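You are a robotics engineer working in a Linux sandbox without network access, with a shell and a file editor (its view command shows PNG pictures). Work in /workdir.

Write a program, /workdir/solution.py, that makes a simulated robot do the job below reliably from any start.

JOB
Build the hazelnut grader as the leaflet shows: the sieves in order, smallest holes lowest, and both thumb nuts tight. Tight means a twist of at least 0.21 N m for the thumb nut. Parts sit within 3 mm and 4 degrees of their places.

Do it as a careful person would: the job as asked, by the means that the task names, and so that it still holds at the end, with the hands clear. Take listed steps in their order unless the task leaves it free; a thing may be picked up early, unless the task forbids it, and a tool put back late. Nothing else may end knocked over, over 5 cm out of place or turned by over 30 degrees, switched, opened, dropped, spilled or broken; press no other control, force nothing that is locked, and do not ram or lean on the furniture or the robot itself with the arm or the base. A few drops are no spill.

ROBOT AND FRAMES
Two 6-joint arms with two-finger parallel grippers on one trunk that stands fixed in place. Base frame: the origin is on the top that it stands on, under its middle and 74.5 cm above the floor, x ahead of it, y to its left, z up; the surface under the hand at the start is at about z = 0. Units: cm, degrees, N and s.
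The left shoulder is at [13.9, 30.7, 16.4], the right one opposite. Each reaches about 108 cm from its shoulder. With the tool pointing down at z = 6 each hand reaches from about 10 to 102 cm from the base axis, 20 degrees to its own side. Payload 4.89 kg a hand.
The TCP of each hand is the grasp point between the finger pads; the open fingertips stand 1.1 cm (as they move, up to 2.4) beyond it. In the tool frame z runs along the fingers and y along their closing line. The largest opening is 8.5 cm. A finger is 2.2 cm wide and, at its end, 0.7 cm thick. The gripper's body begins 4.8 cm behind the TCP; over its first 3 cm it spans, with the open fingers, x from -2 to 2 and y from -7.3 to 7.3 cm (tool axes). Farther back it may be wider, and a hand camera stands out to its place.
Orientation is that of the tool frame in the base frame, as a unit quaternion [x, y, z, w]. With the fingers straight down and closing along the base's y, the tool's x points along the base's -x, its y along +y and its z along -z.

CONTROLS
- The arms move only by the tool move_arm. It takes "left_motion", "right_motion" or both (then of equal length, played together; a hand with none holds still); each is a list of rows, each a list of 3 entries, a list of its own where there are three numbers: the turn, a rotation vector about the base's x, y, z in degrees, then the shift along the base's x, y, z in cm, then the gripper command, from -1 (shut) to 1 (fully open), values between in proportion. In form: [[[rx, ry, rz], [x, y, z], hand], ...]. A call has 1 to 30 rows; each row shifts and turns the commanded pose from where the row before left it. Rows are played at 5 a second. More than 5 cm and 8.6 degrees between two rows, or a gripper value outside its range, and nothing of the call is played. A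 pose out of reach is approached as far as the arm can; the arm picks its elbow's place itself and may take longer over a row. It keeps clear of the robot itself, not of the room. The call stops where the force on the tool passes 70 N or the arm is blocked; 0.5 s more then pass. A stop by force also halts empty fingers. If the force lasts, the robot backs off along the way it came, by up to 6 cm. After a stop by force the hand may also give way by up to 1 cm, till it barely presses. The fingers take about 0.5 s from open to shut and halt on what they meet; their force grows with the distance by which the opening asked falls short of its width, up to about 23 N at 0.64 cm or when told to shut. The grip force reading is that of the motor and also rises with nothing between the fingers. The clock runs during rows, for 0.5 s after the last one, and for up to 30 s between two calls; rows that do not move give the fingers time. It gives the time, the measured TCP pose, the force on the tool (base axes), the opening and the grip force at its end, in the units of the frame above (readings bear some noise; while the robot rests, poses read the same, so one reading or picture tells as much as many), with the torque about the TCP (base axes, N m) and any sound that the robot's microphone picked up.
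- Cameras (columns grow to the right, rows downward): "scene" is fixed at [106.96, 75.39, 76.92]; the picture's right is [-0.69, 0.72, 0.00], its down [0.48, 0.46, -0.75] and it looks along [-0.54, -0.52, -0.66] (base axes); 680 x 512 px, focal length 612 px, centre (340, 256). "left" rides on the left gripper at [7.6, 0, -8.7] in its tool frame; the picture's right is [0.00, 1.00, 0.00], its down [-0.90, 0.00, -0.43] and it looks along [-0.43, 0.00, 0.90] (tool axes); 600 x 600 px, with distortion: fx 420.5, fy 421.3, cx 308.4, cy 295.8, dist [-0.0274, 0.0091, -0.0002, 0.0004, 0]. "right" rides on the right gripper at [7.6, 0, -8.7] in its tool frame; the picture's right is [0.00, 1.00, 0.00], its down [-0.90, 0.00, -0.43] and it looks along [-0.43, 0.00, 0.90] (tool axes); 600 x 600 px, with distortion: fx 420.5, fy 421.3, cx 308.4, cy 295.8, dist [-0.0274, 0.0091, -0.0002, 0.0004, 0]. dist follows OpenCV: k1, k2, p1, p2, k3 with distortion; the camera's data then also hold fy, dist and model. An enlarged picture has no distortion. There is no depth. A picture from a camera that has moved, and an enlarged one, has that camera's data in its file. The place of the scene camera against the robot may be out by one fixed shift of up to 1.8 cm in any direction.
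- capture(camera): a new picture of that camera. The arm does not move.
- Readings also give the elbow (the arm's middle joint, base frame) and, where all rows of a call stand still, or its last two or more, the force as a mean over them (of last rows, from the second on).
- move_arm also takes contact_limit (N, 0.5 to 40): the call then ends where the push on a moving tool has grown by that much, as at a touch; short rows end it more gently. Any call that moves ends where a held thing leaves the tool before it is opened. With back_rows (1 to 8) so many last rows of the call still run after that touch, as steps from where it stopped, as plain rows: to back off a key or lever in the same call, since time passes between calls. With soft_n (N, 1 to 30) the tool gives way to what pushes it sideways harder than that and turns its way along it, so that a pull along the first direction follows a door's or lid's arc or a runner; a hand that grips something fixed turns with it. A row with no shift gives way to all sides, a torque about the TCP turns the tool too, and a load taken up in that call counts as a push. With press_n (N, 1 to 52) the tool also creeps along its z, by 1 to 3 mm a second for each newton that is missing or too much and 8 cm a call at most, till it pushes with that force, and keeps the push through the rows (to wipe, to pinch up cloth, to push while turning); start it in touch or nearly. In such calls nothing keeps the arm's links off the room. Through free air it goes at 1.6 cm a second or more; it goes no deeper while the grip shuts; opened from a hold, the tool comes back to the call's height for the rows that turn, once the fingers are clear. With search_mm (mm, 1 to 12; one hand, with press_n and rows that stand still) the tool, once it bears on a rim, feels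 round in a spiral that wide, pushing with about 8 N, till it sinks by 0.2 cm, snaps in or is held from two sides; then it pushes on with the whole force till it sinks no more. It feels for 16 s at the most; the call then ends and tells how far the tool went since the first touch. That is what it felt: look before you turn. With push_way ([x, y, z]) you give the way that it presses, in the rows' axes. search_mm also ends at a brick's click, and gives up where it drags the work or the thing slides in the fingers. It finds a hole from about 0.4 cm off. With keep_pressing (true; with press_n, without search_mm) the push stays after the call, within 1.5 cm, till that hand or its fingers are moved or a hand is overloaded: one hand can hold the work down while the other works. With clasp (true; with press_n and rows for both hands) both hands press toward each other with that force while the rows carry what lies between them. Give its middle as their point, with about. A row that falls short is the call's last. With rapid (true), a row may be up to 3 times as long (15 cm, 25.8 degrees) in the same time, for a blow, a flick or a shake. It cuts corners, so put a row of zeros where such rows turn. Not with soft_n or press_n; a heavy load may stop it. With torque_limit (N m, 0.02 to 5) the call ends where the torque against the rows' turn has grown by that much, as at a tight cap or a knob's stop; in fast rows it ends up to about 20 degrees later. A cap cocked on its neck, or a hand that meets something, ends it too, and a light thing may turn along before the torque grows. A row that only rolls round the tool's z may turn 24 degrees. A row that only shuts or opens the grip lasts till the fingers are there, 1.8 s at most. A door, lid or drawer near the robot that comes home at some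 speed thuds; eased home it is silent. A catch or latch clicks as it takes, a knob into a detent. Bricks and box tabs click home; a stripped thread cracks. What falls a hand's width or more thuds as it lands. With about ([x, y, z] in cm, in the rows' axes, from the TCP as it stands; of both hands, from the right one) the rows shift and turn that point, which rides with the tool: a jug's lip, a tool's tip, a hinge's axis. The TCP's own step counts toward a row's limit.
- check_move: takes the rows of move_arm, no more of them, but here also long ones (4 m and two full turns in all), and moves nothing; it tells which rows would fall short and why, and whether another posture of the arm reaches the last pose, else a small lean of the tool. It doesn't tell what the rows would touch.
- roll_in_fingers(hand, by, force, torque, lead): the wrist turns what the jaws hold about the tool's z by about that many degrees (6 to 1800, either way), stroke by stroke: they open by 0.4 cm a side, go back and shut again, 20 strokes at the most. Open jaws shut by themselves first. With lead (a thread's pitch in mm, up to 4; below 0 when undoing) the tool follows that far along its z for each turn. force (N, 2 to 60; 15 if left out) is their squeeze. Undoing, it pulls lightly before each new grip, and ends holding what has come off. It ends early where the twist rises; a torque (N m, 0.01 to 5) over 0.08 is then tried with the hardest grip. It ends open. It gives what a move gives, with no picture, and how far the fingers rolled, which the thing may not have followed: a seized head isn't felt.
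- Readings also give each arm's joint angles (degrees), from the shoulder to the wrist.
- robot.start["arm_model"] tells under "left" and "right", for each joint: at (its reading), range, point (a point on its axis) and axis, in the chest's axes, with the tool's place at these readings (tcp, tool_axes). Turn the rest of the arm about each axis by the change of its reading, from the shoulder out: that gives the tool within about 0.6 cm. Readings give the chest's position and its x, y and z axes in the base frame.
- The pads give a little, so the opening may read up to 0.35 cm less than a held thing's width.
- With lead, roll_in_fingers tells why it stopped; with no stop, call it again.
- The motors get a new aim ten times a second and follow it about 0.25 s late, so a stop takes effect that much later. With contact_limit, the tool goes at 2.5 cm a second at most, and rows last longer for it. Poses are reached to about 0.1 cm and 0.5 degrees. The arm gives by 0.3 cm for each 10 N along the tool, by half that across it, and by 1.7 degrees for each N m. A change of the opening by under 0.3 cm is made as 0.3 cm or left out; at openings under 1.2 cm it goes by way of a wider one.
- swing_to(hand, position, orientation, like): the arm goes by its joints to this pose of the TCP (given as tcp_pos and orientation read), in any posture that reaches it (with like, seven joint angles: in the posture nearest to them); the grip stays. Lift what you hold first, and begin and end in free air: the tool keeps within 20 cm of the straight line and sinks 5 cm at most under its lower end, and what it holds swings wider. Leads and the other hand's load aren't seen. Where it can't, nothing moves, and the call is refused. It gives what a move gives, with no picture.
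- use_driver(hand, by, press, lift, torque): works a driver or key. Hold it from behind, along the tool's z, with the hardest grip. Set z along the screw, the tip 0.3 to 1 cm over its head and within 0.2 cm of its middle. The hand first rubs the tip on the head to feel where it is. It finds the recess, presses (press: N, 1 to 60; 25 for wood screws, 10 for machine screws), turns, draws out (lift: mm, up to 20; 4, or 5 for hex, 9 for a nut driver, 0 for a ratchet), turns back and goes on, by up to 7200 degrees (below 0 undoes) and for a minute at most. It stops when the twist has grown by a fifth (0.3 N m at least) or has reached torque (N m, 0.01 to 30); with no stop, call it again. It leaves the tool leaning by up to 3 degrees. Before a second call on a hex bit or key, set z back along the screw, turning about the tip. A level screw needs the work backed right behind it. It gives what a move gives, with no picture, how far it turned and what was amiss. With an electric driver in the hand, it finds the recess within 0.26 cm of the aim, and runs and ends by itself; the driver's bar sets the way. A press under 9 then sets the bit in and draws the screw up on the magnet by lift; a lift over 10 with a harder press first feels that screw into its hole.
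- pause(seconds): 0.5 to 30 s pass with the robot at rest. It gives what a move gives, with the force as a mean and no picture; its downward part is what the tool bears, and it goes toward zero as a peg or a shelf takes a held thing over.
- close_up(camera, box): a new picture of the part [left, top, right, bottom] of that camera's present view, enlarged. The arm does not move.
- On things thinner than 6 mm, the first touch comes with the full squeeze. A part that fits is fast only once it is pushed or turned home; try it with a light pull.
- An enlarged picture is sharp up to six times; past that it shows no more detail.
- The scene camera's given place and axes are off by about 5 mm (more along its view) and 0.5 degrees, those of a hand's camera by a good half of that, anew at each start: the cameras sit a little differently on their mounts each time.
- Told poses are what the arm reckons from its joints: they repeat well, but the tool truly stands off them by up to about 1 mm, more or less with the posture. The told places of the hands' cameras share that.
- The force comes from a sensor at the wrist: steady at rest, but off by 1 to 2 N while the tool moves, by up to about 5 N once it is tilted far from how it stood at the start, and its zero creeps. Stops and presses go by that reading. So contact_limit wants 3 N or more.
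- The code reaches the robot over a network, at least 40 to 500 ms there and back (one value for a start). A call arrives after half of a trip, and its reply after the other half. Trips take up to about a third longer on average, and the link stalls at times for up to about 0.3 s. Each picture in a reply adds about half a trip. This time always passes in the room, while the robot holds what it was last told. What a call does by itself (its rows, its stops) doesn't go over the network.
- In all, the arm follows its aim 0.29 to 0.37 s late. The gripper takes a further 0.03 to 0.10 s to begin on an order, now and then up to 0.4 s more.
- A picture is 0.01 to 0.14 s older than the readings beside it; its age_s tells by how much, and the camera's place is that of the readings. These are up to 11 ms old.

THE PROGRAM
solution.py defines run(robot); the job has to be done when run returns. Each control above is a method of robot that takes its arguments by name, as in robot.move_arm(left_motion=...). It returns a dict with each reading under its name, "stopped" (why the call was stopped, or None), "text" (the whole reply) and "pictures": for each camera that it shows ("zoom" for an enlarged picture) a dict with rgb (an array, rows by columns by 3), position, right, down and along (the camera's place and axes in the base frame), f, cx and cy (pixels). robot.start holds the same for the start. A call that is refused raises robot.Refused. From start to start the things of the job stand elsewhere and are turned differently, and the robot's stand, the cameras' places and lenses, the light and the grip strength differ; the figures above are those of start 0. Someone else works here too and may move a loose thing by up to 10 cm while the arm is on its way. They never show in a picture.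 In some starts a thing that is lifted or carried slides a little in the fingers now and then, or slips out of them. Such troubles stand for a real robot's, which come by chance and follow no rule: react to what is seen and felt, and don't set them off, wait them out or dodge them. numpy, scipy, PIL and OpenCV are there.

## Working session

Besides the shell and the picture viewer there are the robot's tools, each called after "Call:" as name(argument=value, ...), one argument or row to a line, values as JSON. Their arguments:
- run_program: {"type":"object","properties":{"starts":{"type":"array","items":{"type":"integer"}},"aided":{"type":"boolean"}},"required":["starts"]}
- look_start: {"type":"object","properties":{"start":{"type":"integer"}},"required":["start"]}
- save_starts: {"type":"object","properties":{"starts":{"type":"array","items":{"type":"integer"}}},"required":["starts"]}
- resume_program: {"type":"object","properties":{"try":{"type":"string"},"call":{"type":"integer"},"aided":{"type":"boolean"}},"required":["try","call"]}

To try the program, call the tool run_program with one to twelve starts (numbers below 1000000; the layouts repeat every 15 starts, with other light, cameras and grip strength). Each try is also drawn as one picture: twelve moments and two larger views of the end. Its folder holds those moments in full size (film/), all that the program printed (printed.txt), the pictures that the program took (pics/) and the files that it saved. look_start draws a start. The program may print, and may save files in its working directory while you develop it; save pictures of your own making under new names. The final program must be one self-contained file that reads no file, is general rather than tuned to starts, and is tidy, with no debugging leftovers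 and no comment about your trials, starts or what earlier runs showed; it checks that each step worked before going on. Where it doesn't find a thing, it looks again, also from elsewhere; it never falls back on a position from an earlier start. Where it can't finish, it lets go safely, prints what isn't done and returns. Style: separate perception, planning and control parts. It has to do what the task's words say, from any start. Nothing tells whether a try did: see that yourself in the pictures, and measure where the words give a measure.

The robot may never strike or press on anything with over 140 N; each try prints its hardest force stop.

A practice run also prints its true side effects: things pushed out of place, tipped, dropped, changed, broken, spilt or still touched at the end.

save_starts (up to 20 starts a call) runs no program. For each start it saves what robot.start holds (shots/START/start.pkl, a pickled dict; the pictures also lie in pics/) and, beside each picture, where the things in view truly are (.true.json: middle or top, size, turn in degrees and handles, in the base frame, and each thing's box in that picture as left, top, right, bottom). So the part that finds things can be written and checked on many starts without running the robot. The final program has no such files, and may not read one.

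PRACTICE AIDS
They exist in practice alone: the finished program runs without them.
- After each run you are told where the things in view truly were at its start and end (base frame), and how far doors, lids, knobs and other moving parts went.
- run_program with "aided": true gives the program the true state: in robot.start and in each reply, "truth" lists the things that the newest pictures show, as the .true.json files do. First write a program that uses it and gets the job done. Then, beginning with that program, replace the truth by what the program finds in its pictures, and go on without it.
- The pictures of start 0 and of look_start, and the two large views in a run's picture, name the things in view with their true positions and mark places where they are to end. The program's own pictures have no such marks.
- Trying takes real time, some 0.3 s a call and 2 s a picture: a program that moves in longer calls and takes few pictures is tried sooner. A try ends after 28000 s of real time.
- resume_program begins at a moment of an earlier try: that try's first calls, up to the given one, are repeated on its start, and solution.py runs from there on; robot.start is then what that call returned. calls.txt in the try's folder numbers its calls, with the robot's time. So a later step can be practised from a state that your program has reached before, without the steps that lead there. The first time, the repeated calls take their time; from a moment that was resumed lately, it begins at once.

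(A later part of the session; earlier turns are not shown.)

```bash
cd /workdir; for s in 0 2 3; do echo "=== $s"; cut -c1-330 runs/015_start$s/log.txt; done
```

```text
=== 0
== 0 call 17 t 36.8
   down [ 0.01 -0.06 -0.09] 0.4 True True
   placed [-0.    0.02 -0.13] 3.7 0.73
Setback: the clamp bar sits askew.
   over [ 0.1  -0.03 -0.12] 1.4 0.77 0.55
== 1 call 56 t 111.2
   down [-0.08 -0.02  2.98] 0.3 True True
   down [ 0.06 -0.05  2.98] 4.2 True True
   down [ 0.02 -0.02  2.94] 0.2 True True
Setback: the rubber buffer won't go into its place.
   over [-0.5  -0.53  0.52] 1.6 0.2 0.55
   down [-0.06  0.01 -0.03] 0.6 True True
   placed [ 0.1  -0.04 -0.09] 0.3 0.83
== 2 call 164 t 292.1
   down [-0.04  0.04  0.39] 0.2 True True
   placed [ 0.12  0.02 -0.05] 0.3 0.68
== 3 call 191 t 339.9
   down [-0.06 -0.08  1.62] 0.2 True True
   down [ 0.02 -0.02  0.65] 0.2 True True
   placed [ 0.17 -0.03  0.6 ] 0.0 0.82
== n call 228 t 404.1
None 0]]
fingers rolled: 1080.0
strokes: 7 [45.92657202  7.79533583 27.35191039] 0.6482179164255326
[('sieve ', [45.9, 15.5, 13.0], 90.0, 0), ('clamp ', [45.8, 15.4, 22.6], 90.0, 0), ('rubber', [45.8, 7.7, 23.6], 90.0, 0), ('rubber', [62.3, 58.0, 1.4], 90.0, 0), ('thumb ', [45.9, 7.7, 25.4], 90.0, 0)]
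None 0]]
fingers rolled: 1080.0
strokes: 7 [45.91434406  7.76522687 26.91425247] 0.6681689594009813
[('sieve ', [45.9, 15.5, 13.0], 90.0, 0), ('clamp ', [45.8, 15.4, 22.6], 90.0, 0), ('rubber', [45.8, 7.6, 23.6], 90.0, 0), ('rubber', [62.3, 58.0, 1.4], 90.0, 0), ('thumb ', [45.9, 7.7, 25.0], 91.0, 0)]
the twist at the wrist rose to the torque asked for 0]]
fingers rolled: 39.0
strokes: 2
stopped: the twist at the wrist rose to the torque asked for [46.05739563  7.78214647 26.97468337] 0.5841684028555673
[('sieve ', [45.8, 15.5, 13.0], 90.0, 0), ('clamp ', [45.8, 15.4, 22.6], 90.0, 0), ('rubber', [45.8, 7.6, 23.6], 90.0, 0), ('rubber', [62.3, 58.0, 1.4], 90.0, 0), ('thumb ', [45.9, 7.7, 25.0], 80.0, 0)]
zero [0.24, -0.12, 0.09] 2.76
0 -1.7 [-0.02, -0.08, 0.24] [-0.3, -0.6, -0.5] 23.2 None
1 -3.3 [0.1, -0.08, 0.24] [-0.3, -1.8, -0.3] 22.5 None
2 -4.7 [0.0, 0.04, 0.26] [0.2, -0.7, 0.4] 23.0 None
3 -6.3 [0.28, -0.07, 0.15] [-0.2, -1.5, 0.0] 22.6 None
4 -8.0 [0.08, -0.11, 0.25] [-0.6, -1.8, -0.2] 23.0 None
5 -9.4 [0.21, -0.1, 0.22] [-0.4, -0.9, 0.3] 22.6 None
6 -10.8 [-0.07, -0.01, 0.19] [-0.2, -0.4, 0.0] 21.8 None
7 -12.2 [0.04, 0.01, 0.15] [0.4, -1.6, 0.3] 23.6 None
   placed [ 0.36 -0.15 -0.44] 2.0 0.67
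[('sieve ', [45.8, 15.5, 13.0], 90.0, 0), ('clamp ', [45.8, 15.4, 22.6], 90.0, 0), ('rubber', [45.8, 7.6, 23.6], 90.0, 0), ('rubber', [62.3, 58.0, 1.4], 90.0, 0), ('thumb ', [45.8, 7.7, 25.0], 78.0, 0)]
=== 2
== 0 call 17 t 33.7
   down [ 0.02 -0.05 -0.08] 0.2 True True
   placed [ 0.02 -0.03 -0.19] 1.6 0.66
== 1 call 51 t 91.0
   down [ 0.08 -0.01 -0.03] 0.3 True True
   placed [ 0.06 -0.   -0.04] 0.1 0.72
== 2 call 91 t 152.8
   down [ 0.06 -0.04  0.39] 0.3 True True
   placed [ 0.02 -0.01  0.01] 0.7 0.73
== 3 call 118 t 197.2
   down [-0.02 -0.01  0.71] 0.1 True True
   placed [-0.01 -0.01  0.64] 0.4 0.8
== n call 144 t 240.2
None 0]]
fingers rolled: 1080.0
strokes: 7 [46.88652677  7.49123862 27.49564116] 0.6681368904554501
[('sieve ', [47.0, 15.2, 13.0], 89.0, 0), ('clamp ', [47.1, 15.1, 22.6], -91.0, 0), ('rubber', [47.0, 7.4, 23.6], 89.0, 0), ('rubber', [62.4, 58.0, 1.4], 90.0, 0), ('thumb ', [46.9, 7.4, 25.4], 89.0, 0)]
None 0]]
fingers rolled: 1080.0
strokes: 7 [46.8497219   7.42257826 27.13063041] 0.3437674580362284
[('sieve ', [47.0, 15.2, 13.0], 89.0, 0), ('clamp ', [47.1, 15.1, 22.6], -91.0, 0), ('rubber', [46.9, 7.4, 23.6], 89.0, 0), ('rubber', [62.4, 58.0, 1.4], 90.0, 0), ('thumb ', [46.9, 7.4, 25.0], 90.0, 0)]
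the twist at the wrist rose to the torque asked for 0]]
fingers rolled: 20.0
strokes: 2
stopped: the twist at the wrist rose to the torque asked for [46.88811647  7.42404772 27.14798804] 0.3437647080476458
[('sieve ', [47.0, 15.2, 13.0], 89.0, 0), ('clamp ', [47.1, 15.1, 22.6], -91.0, 0), ('rubber', [46.9, 7.4, 23.6], 88.0, 0), ('rubber', [62.4, 58.0, 1.4], 90.0, 0), ('thumb ', [46.9, 7.4, 25.0], 81.0, 0)]
zero [-0.23, -0.05, 0.05] 2.77
   stop 170 move_arm stopped in row 4 (left hand): the torque grew by the amount asked; the commanded pose is n
0 -1.7 [0.04, 0.07, -0.15] [0.4, -0.7, 0.3] 29.4 stopped in row 4 (left hand): the torque grew by the amount asked; the commanded pose is now the measured one
   stop 171 move_arm stopped in row 4 (left hand): the torque grew by the amount asked; the commanded pose is n
1 -2.3 [-0.01, 0.12, -0.15] [1.1, 0.1, 0.9] 30.2 stopped in row 4 (left hand): the torque grew by the amount asked; the commanded pose is now the measured one
   stop 172 move_arm stopped in row 5 (left hand): the torque grew by the amount asked; the commanded pose is n
2 -2.6 [-0.18, 0.15, 0.03] [0.8, -0.1, 0.6] 30.4 stopped in row 5 (left hand): the torque grew by the amount asked; the commanded pose is now the measured one
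   stop 173 move_arm stopped in row 4 (left hand): the torque grew by the amount asked; the commanded pose is n
3 -2.9 [0.06, 0.1, -0.03] [0.9, -0.3, 0.6] 29.6 stopped in row 4 (left hand): the torque grew by the amount asked; the commanded pose is now the measured one
   stop 174 move_arm stopped in row 4 (left hand): the torque grew by the amount asked; the commanded pose is n
4 -3.2 [0.03, 0.12, -0.01] [0.9, 0.0, 0.7] 29.9 stopped in row 4 (left hand): the torque grew by the amount asked; the commanded pose is now the measured one
   stop 175 move_arm stopped in row 4 (left hand): the torque grew by the amount asked; the commanded pose is n
5 -3.7 [-0.03, 0.11, -0.02] [0.9, 0.2, 0.8] 29.6 stopped in row 4 (left hand): the torque grew by the amount asked; the commanded pose is now the measured one
   stop 176 move_arm stopped in row 4 (left hand): the torque grew by the amount asked; the commanded pose is n
6 -4.0 [0.05, 0.0, -0.02] [0.3, -0.4, 0.8] 29.8 stopped in row 4 (left hand): the torque grew by the amount asked; the commanded pose is now the measured one
   stop 177 move_arm stopped in row 4 (left hand): the torque grew by the amount asked; the commanded pose is n
7 -4.4 [-0.16, 0.05, 0.07] [0.2, -0.1, 0.5] 29.9 stopped in row 4 (left hand): the torque grew by the amount asked; the commanded pose is now the measured one
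   placed [ 0.16 -0.08 -0.52] 2.0 0.71
[('sieve ', [47.0, 15.2, 13.0], 89.0, 0), ('clamp ', [47.1, 15.1, 22.6], -91.0, 0), ('rubber', [46.9, 7.4, 23.6], 88.0, 0), ('rubber', [62.4, 58.0, 1.4], 90.0, 0), ('thumb ', [46.9, 7.4, 25.0], 80.0, 0)]
=== 3
== 0 call 17 t 35.8
   down [ 0.07 -0.    0.01] 0.0 True True
   placed [ 0.07 -0.03 -0.03] 2.2 0.73
== 1 call 50 t 95.5
   down [-0.05 -0.02  0.02] 0.0 True True
   placed [-0.04  0.02  0.03] 0.0 0.84
== 2 call 86 t 157.0
   down [-0.02 -0.03  0.42] 0.3 True True
   placed [ 0.   -0.01  0.02] 0.7 0.69
== 3 call 113 t 204.6
   down [-0.03  0.02  0.74] 0.1 True True
   placed [0.01 0.   0.71] 0.2 0.84
== n call 139 t 250.1
None 0]]
fingers rolled: 1070.0
strokes: 7 [46.00747185  7.45846301 27.30344481] 0.512230813958589
[('sieve ', [46.4, 15.3, 13.0], 88.0, 0), ('clamp ', [46.4, 15.3, 22.6], -93.0, 0), ('rubber', [46.0, 7.5, 23.6], 88.0, 0), ('rubber', [62.4, 58.0, 1.4], 90.0, 0), ('thumb ', [46.0, 7.5, 25.4], 97.0, 0)]
None 0]]
fingers rolled: 1070.0
strokes: 7 [46.00074984  7.50698735 27.06363264] 0.5730318165330867
[('sieve ', [46.3, 15.3, 13.0], 87.0, 0), ('clamp ', [46.4, 15.3, 22.6], -93.0, 0), ('rubber', [45.9, 7.5, 23.6], 87.0, 0), ('rubber', [62.4, 58.0, 1.4], 90.0, 0), ('thumb ', [46.0, 7.5, 25.0], 120.0, 0)]
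the twist at the wrist rose to the torque asked for 0]]
fingers rolled: 226.0
strokes: 6
stopped: the twist at the wrist rose to the torque asked for [45.99163783  7.46826409 26.72809189] 0.5845509382834988
[('sieve ', [46.3, 15.3, 13.0], 87.0, 0), ('clamp ', [46.4, 15.3, 22.6], -93.0, 0), ('rubber', [45.9, 7.5, 23.6], 87.0, 0), ('rubber', [62.4, 58.0, 1.4], 90.0, 0), ('thumb ', [46.0, 7.5, 25.0], 75.0, 0)]
zero [-0.05, 0.01, 0.06] 2.73
0 -4.5 [0.1, -0.07, 0.21] [0.0, -0.8, 0.5] 22.0 None
1 -5.7 [-0.02, 0.03, 0.24] [0.2, -0.8, 0.3] 21.8 None
2 -7.3 [-0.01, 0.02, 0.28] [0.2, -0.6, 0.1] 22.0 None
3 -8.8 [0.18, 0.04, 0.15] [0.6, -0.8, -0.1] 22.4 None
4 -10.3 [0.12, 0.1, 0.23] [1.0, -0.3, 0.4] 21.1 None
5 -11.8 [0.06, 0.07, 0.23] [0.5, -0.2, 0.5] 22.1 None
6 -13.6 [0.01, 0.01, 0.21] [2.3, -2.6, 0.7] 21.8 None
7 -14.9 [0.1, 0.08, 0.18] [-1.6, -4.0, 1.0] 22.1 None
   placed [ 0.21 -0.08 -0.5 ] 2.0 0.71
[('sieve ', [46.3, 15.3, 13.0], 87.0, 0), ('clamp ', [46.4, 15.3, 22.6], -93.0, 0), ('rubber', [45.9, 7.5, 23.6], 87.0, 0), ('rubber', [62.4, 58.0, 1.4], 90.0, 0), ('thumb ', [46.0, 7.5, 25.0], 74.0, 0)]
```

```bash
cd /workdir; for s in 8 9 10 11; do echo "=== $s"; grep -v '^ *[~^]*$' runs/015_start$s/log.txt | grep -v '^  File' | cut -c1-260 | tail -12; done
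```

```text
=== 8
[('thumb nut', array([62. , 31.5,  2. ])), ('rubber buffer', array([56.5, 58.1,  1.6])), ('rubber buffer', array([62.6, 58.1,  1.6])), ('washer', array([62.9, 51. ,  1.6])), ('washer', array([63. , 46.5,  1.6])), ('thumb nut', array([62. , 38.5,  2.1])), ('sie
   tip [(array([61.3, 38.9,  3.6]), -30, 35, 1.4), (array([50.8, 48.1,  3. ]), 90, 50, 1.3)]
shots thumb side 68
thumb side ('washer', [62.9, 46.5, 1.7], 90.0, 0)
   tip [(array([62.9, 46.7,  3.5]), 90, 0, 1.1), (array([50.8, 48.1,  3. ]), 90, 50, 1.3)]
Traceback (most recent call last):
<run_path>.Setback: the fingers missed the thumb nut
== x call 78 t 174.3
=== 9
== 0 call 17 t 38.9
   stop 43 move_arm stopped in row 8 (left hand): the held thing left the tool; the commanded pose is now the 
e 1254, in find_seat
    return upright(self.find_nest(arm, step, tool), yaw)
    arm.travel(pose(at_height(self.stand, TRANSIT_HEIGHT)[:3, 3] - 5.0 * tool[:3, 0], tool[:3, :3]))
    self.move(*route(self.tool, target), pace=3.0 if self.load else 4.5)
    stopped = self.play(rows + [STILL] * 2)
    self.check_load()
    raise Setback(f"the {name} slipped out of the fingers")
<run_path>.Setback: the sieve slipped out of the fingers
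== x call 43 t 81.5
=== 10
washer flat ('washer', [58.4, 50.9, 0.9], 76.0, 0)
Setback the fingers missed the washer
   stop 85 move_arm stopped in row 3 (left hand): the held thing left the tool; the commanded pose is now the 
:
    if DEV['hook']: DEV['hook'](b, rec)
    TESTS[min(TESTS, key=lambda k: abs(k - x))](b, rec)
    print('Setback', s); b.free_hands()
    arm.rise()
    self.move(at_height(self.tool, height), pace=3.0)
    raise Setback(f"the {self.side} arm fell short: {stopped or 'out of reach'}")
<run_path>.Setback: the left arm fell short: stopped in row 3 (left hand): the held thing left the tool; the commanded pose is now the measured one
== x call 85 t 162.0
=== 11
washer flat ('washer', [58.4, 51.0, 0.9], 90.0, 0)
Setback the fingers missed the washer
   stop 90 move_arm stopped in row 2 (left hand): the held thing left the tool; the commanded pose is now the 
:
    if DEV['hook']: DEV['hook'](b, rec)
    TESTS[min(TESTS, key=lambda k: abs(k - x))](b, rec)
    print('Setback', s); b.free_hands()
    arm.rise()
    self.move(at_height(self.tool, height), pace=3.0)
    raise Setback(f"the {self.side} arm fell short: {stopped or 'out of reach'}")
<run_path>.Setback: the left arm fell short: stopped in row 2 (left hand): the held thing left the tool; the commanded pose is now the measured one
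== x call 90 t 206.6
```

```bash
cd /workdir; ls; wc -l src/*; ls dev; cat src/a_head.py
```

```text
dev
pics
runs
shots
solution.py
src
start0
tmp
  311 src/a_head.py
  431 src/b_perception.py
  209 src/c_planning.py
  525 src/d_control.py
 1476 total
build.py
e1.py
e2.py
e3.py
e4.py
ed.py
fits.py
h.py
k1.py
k2.py
meas.py
mont.py
p1.py
replay.py
t1.py
t2.py
t3.py
t4.py
t5.py
t6.py
t7.py
t8.py
t9.py
tune.py
u1.py
u2.py
u3.py
u4.py
u5.py
u6.py
u7.py
wrap.py
xlib.py
"""Builds the hazelnut grader: pan, sieves by hole size, lid, bar, buffers, washers, thumb nuts.

Lengths are in cm, angles in degrees, forces in N. Poses are 4x4 matrices in the base frame.
The file has four parts: geometry, perception, planning and control.
"""
import itertools
from dataclasses import dataclass, replace
from typing import Callable

import cv2
import numpy as np
from scipy.optimize import least_squares
from scipy.spatial.transform import Rotation

# ======================================================================================
# Geometry: poses, the gripper and the parts of the kit
# ======================================================================================

X, Y, Z = np.eye(3)
DOWN = np.diag([-1.0, 1.0, -1.0])  # the tool's axes with the fingers down and no yaw
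FULL_OPENING = 8.5

BENCH, MAT, WASHER_REST, STAND_PLATE = 0.0, 0.8, 1.6, 1.6  # heights that parts lie on
RING_TOP = 2.3
SIEVE_PITCH = 2.2  # what each sieve adds to the stack
SIEVE_FLOOR = 1.87  # depth of the perforated plate under the rim
POST_OFFSET, POST_RADIUS, POST_SHOULDER, POST_TIP = 7.8, 0.64, 22.1, 26.1
THREAD_PITCH = 0.125
SIEVE_COUNT = 7
WORK_AREA = np.array([[20.0, -50.0], [78.0, 80.0]])  # where parts are looked for


def turn(vector):
    """The rotation matrix of a rotation vector in degrees."""
    return Rotation.from_rotvec(vector, degrees=True).as_matrix()


def turn_vector(matrix):
    return Rotation.from_matrix(matrix).as_rotvec(degrees=True)


def pose(place, axes=np.eye(3)):
    matrix = np.eye(4)
    matrix[:3, :3], matrix[:3, 3] = axes, place
    return matrix


def upright(place, yaw=0.0):
    return pose(place, turn(yaw * Z))


def tool_down(place, yaw=0.0):
    return pose(place, turn(yaw * Z) @ DOWN)


def shifted(frame, shift):
    return pose(frame[:3, 3] + shift, frame[:3, :3])


def at_height(frame, height):
    return shifted(frame, (height - frame[2, 3]) * Z)


def inverse(frame):
    return np.linalg.inv(frame)


def transform(frame, points):
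    return np.asarray(points) @ frame[:3, :3].T + frame[:3, 3]


def heading(yaw):
    return turn(yaw * Z) @ X


def wrapped(angle, period=360.0):
    return (angle + period / 2) % period - period / 2


def yaw_of(frame):
    return float(np.degrees(np.arctan2(frame[1, 0], frame[0, 0])))


def tilt_of(frame):
    """The angle between the frame's z axis and the vertical, either way up."""
    return float(np.degrees(np.arccos(min(1.0, abs(frame[2, 2])))))


def swing(source, target):
    """The smallest rotation that takes one unit vector to another."""
    axis = np.cross(source, target)
    sine = np.linalg.norm(axis)
    if sine < 1e-9:
        return np.eye(3)
    return turn(axis / sine * np.degrees(np.arctan2(sine, source @ target)))


def plan_distance(first, second):
    return float(np.linalg.norm(first[:2, 3] - second[:2, 3]))


def fingertip(opening):
    """How far the fingertips stand beyond the TCP; the fingers swing on links."""
    return float(np.sqrt(5.7 ** 2 - (opening / 2 - 0.6) ** 2) - 3.3)


# An edge is an array of rows [point, tangent] in a part's own frame, whose origin is the middle
# of the part's top. An outline gives the edges that can be seen from an eye in that frame.

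def circle(radius, height, count, centre=0.0, flute=0.0):
    """An anticlockwise circle about a point of the x axis; flute gives it twelve waves."""
    angle = (np.arange(count) + 0.5) * 2 * np.pi / count
    outward = np.column_stack([np.cos(angle), np.sin(angle), 0 * angle])
    points = radius * (1 + flute * np.cos(12 * angle))[:, None] * outward + centre * X + height * Z
    tangents = np.cross(Z, outward) - (12 * flute * np.sin(12 * angle))[:, None] * outward
    return np.stack([points, tangents], axis=1)


def line(start, end, count):
    start, end = np.array(start, float), np.array(end, float)
    points = start + ((np.arange(count) + 0.5) / count)[:, None] * (end - start)
    return np.stack([points, np.tile((end - start) / np.linalg.norm(end - start), (count, 1))], axis=1)


def rectangle(length, width, height, spacing):
    corners = [np.array([a * length / 2, b * width / 2, height]) for a, b in ((1, 1), (-1, 1), (-1, -1), (1, -1))]
    return np.concatenate([line(a, b, int(np.linalg.norm(b - a) / spacing))
                           for a, b in zip(corners, corners[1:] + corners[:1])])


def wall_in_view(edge, eye):
    return np.sum(np.cross(edge[:, 1], Z) * (eye - edge[:, 0]), axis=1) > 0


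def near_side(edge, eye):
    return edge[wall_in_view(edge, eye)]


def far_side(edge, eye):
    return edge[~wall_in_view(edge, eye)]


def sight_radius(edge, eye, height, centre=0.0):
    """How far from a vertical axis the lines of sight to an edge pass a given height."""
    points = edge[:, 0]
    crossing = points + (eye - points) * ((height - points[:, 2]) / (eye[2] - points[:, 2]))[:, None]
    return np.hypot(crossing[:, 0] - centre, crossing[:, 1])


def seen_through(edge, eye, radius, centre=0.0):
    return edge[sight_radius(edge, eye, 0.0, centre) < radius]


def seen_past(edge, eye, radius, low, high):
    """The part of an edge that a column on the z axis leaves in view."""
    hidden = np.zeros(len(edge), bool)
    for height in np.linspace(low, high, 16):
        hidden |= (edge[:, 0, 2] <= height) & (sight_radius(edge, eye, height) < radius)
    return edge[~hidden]


def flanks(radius, low, high, count, eye, centre=0.0):
    """The two straight sides of a vertical cylinder's silhouette."""
    toward = np.array([eye[0] - centre, eye[1], 0.0])
    distance = max(np.linalg.norm(toward), radius * 1.01)
    feet = [centre * X + turn(side * np.degrees(np.arccos(radius / distance)) * Z) @ toward * radius / distance
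            for side in (-1, 1)]
    return np.concatenate([line(foot + low * Z, foot + high * Z, count) for foot in feet])


def narrowed(outline, across, share):
    """An outline that is squeezed to a share of its width along one direction."""
    squeeze = np.eye(3) - (1 - share) * np.outer(across, across)
    return lambda eye: [edge @ squeeze for edge in outline(eye)]


def pan_outline(eye):
    return [circle(4.99, 0, 120), circle(4.75, 0, 100), near_side(circle(4.99, -SIEVE_PITCH, 120), eye)]


def sieve_outline(eye):
    return pan_outline(eye) + [seen_through(circle(4.32, -SIEVE_FLOOR, 120), eye, 4.7)]


def lid_outline(eye):
    return [seen_past(circle(4.95, -1.72, 140), eye, 1.3, -1.7, 0), far_side(circle(1.2, -0.15, 60), eye),
            near_side(circle(1.2, -1.72, 60), eye), flanks(1.2, -1.6, -0.2, 8, eye)]


def bar_outline(eye):
    edges = [rectangle(18.4, 2.2, 0, 0.25), near_side(rectangle(18.4, 2.2, -1.0, 0.5), eye)]
    for centre in (-POST_OFFSET, POST_OFFSET):
        edges += [circle(0.49, 0, 36, centre), seen_through(circle(0.49, -1.0, 24, centre), eye, 0.45, centre)]
    return edges


def buffer_outline(eye):
    return [far_side(circle(1.0, -0.075, 90), eye), circle(0.454, 0, 18), near_side(circle(1.0, -1.03, 90), eye),
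            flanks(1.0, -1.0, -0.1, 8, eye)]


def washer_outline(eye):
    return [circle(0.8, 0, 80), circle(0.434, 0, 60), near_side(circle(0.8, -0.17, 40), eye),
            seen_through(circle(0.434, -0.17, 30), eye, 0.39)]


def washer_rest_outline(eye):
    """The narrow block that a washer lies on, in the washer's frame."""
    return [seen_past(rectangle(3.6, 0.8, -0.2, 0.1), eye, 0.9, -0.2, 0)]


def nut_outline(eye):
    return [circle(1.403, -0.075, 144, flute=0.022), circle(0.435, 0, 48, flute=0.022),
            near_side(circle(1.403, -1.17, 96, flute=0.022), eye)]


def turned_outline(sections, bore):
    """The outline, from any side, of a bored part whose sections are rows of radius, top and bottom."""
    def solid(points):
        radius = np.hypot(points[..., 0], points[..., 1])
        return (radius > bore + 0.05) & np.any([(radius < outer - 0.05) & (points[..., 2] < top - 0.03) & (points[..., 2] > bottom + 0.03)
                                                for outer, top, bottom in sections], axis=0)

    def outline(eye):
        edges = [circle(bore, height, 16) for height in (sections[0][1], sections[-1][2])]
        for radius, top, bottom in sections:
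            edges += [circle(radius, height, int(36 * radius)) for height in (top, bottom)]
            if np.hypot(*eye[:2]) > 3 * radius:
                edges.append(flanks(radius, bottom, top, int(7 * (top - bottom)), eye))
        edge = np.concatenate(edges)
        sight = (eye - edge[:, 0]) / np.linalg.norm(eye - edge[:, 0], axis=1, keepdims=True)
        return [edge[~solid(edge[:, None, 0] + np.arange(0.1, 3, 0.1)[:, None] * sight[:, None]).any(axis=1)]]
    return outline


def post_outline(eye, covered_to=POST_SHOULDER):
    """A post's threaded end, about the middle of its tip, above whatever is already on it."""
    return [circle(0.3, 0, 32), far_side(circle(0.395, -0.19, 32), eye),
            flanks(0.395, covered_to + 0.1 - POST_TIP, -0.25, 24, eye)]


def stand_outline(eye, stack_top=0.0):
    """The stand about the middle of its foot, with a stack of the given height on it."""
    edges = [rectangle(20.0, 12.7, STAND_PLATE - 0.1, 0.7)]
    for centre in (-POST_OFFSET, POST_OFFSET):
        edges += [flanks(POST_RADIUS, 3.0, POST_SHOULDER - 0.2, 30, eye, centre),
                  flanks(0.395, POST_SHOULDER + 0.3, POST_TIP - 0.25, 12, eye, centre),
                  circle(0.3, POST_TIP, 8, centre)]
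    if stack_top > RING_TOP:
        return [seen_past(edge, eye, 5.2, RING_TOP, stack_top) for edge in edges]
    return edges + [circle(5.42, RING_TOP, 80), circle(4.7, RING_TOP, 80)]


@dataclass(frozen=True)
class Kind:
    """What is known of one kind of part."""
    name: str
    outline: Callable
    height: float
    radius: float
    grip_width: float = 0.0  # the opening when it is held
    grip_depth: float = 0.0  # how far the fingertips reach under its top
    period: float = 0.0  # the yaw after which its outline repeats; 0 if it is round
    spigot: float = 0.0  # how deep it nests in the part below
    rest: float = MAT  # the height that it is laid out at
    grip_to: float = 0.0  # the opening that is asked for; rubber must stay round

    @property
    def small(self):
        return self.radius < 2

    @property
    def overhang(self):
        """How far the fingertips reach under its foot."""
        return max(0.0, self.grip_depth - self.height)

    def is_held(self, opening):
        return max(0.5 * self.grip_width, self.grip_to + 0.1, self.grip_width - 0.45) < opening < self.grip_width + 0.25

    def hull(self):
        """Points that span the part."""
        points = np.concatenate(self.outline(1000 * Z))[:, 0]
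        return np.vstack([points, points * [1, 1, 0] - self.height * Z])


STAND = Kind("stand", stand_outline, 0.0, 10.0, period=180.0, rest=BENCH)
PAN = Kind("catch pan", pan_outline, 2.9, 5.0, 0.4, 1.4, spigot=0.7)
SIEVE = Kind("sieve", sieve_outline, 2.9, 5.0, 0.4, 1.4, spigot=0.7)
LID = Kind("lid", lid_outline, 2.7, 5.0, 2.4, 1.4, spigot=0.7)
BAR = Kind("clamp bar", bar_outline, 1.0, 9.3, 2.2, 0.75, period=180.0)
BUFFER = Kind("rubber buffer", buffer_outline, 1.1, 1.0, 2.0, 0.85, grip_to=1.55)
WASHER = Kind("washer", washer_outline, 0.17, 0.8, 1.6, 0.55, rest=WASHER_REST)
NUT = Kind("thumb nut", nut_outline, 1.4, 1.4, 2.8, 1.05, period=30.0)
GROUPS = ((SIEVE, PAN, LID), (BAR,), (BUFFER, WASHER, NUT))  # kinds that are looked for together


@dataclass(eq=False)
class Part:
    kind: Kind
    frame: np.ndarray
    support: float = 1.0
    holes: float = 0.0  # a sieve's hole diameter

    @property
    def fallen(self):
        return self.frame[2, 2] < 0.7

    @property
    def middle(self):
        """The middle of what the fingers hold of a small part."""
        return transform(self.frame, -0.5 * Z)
```

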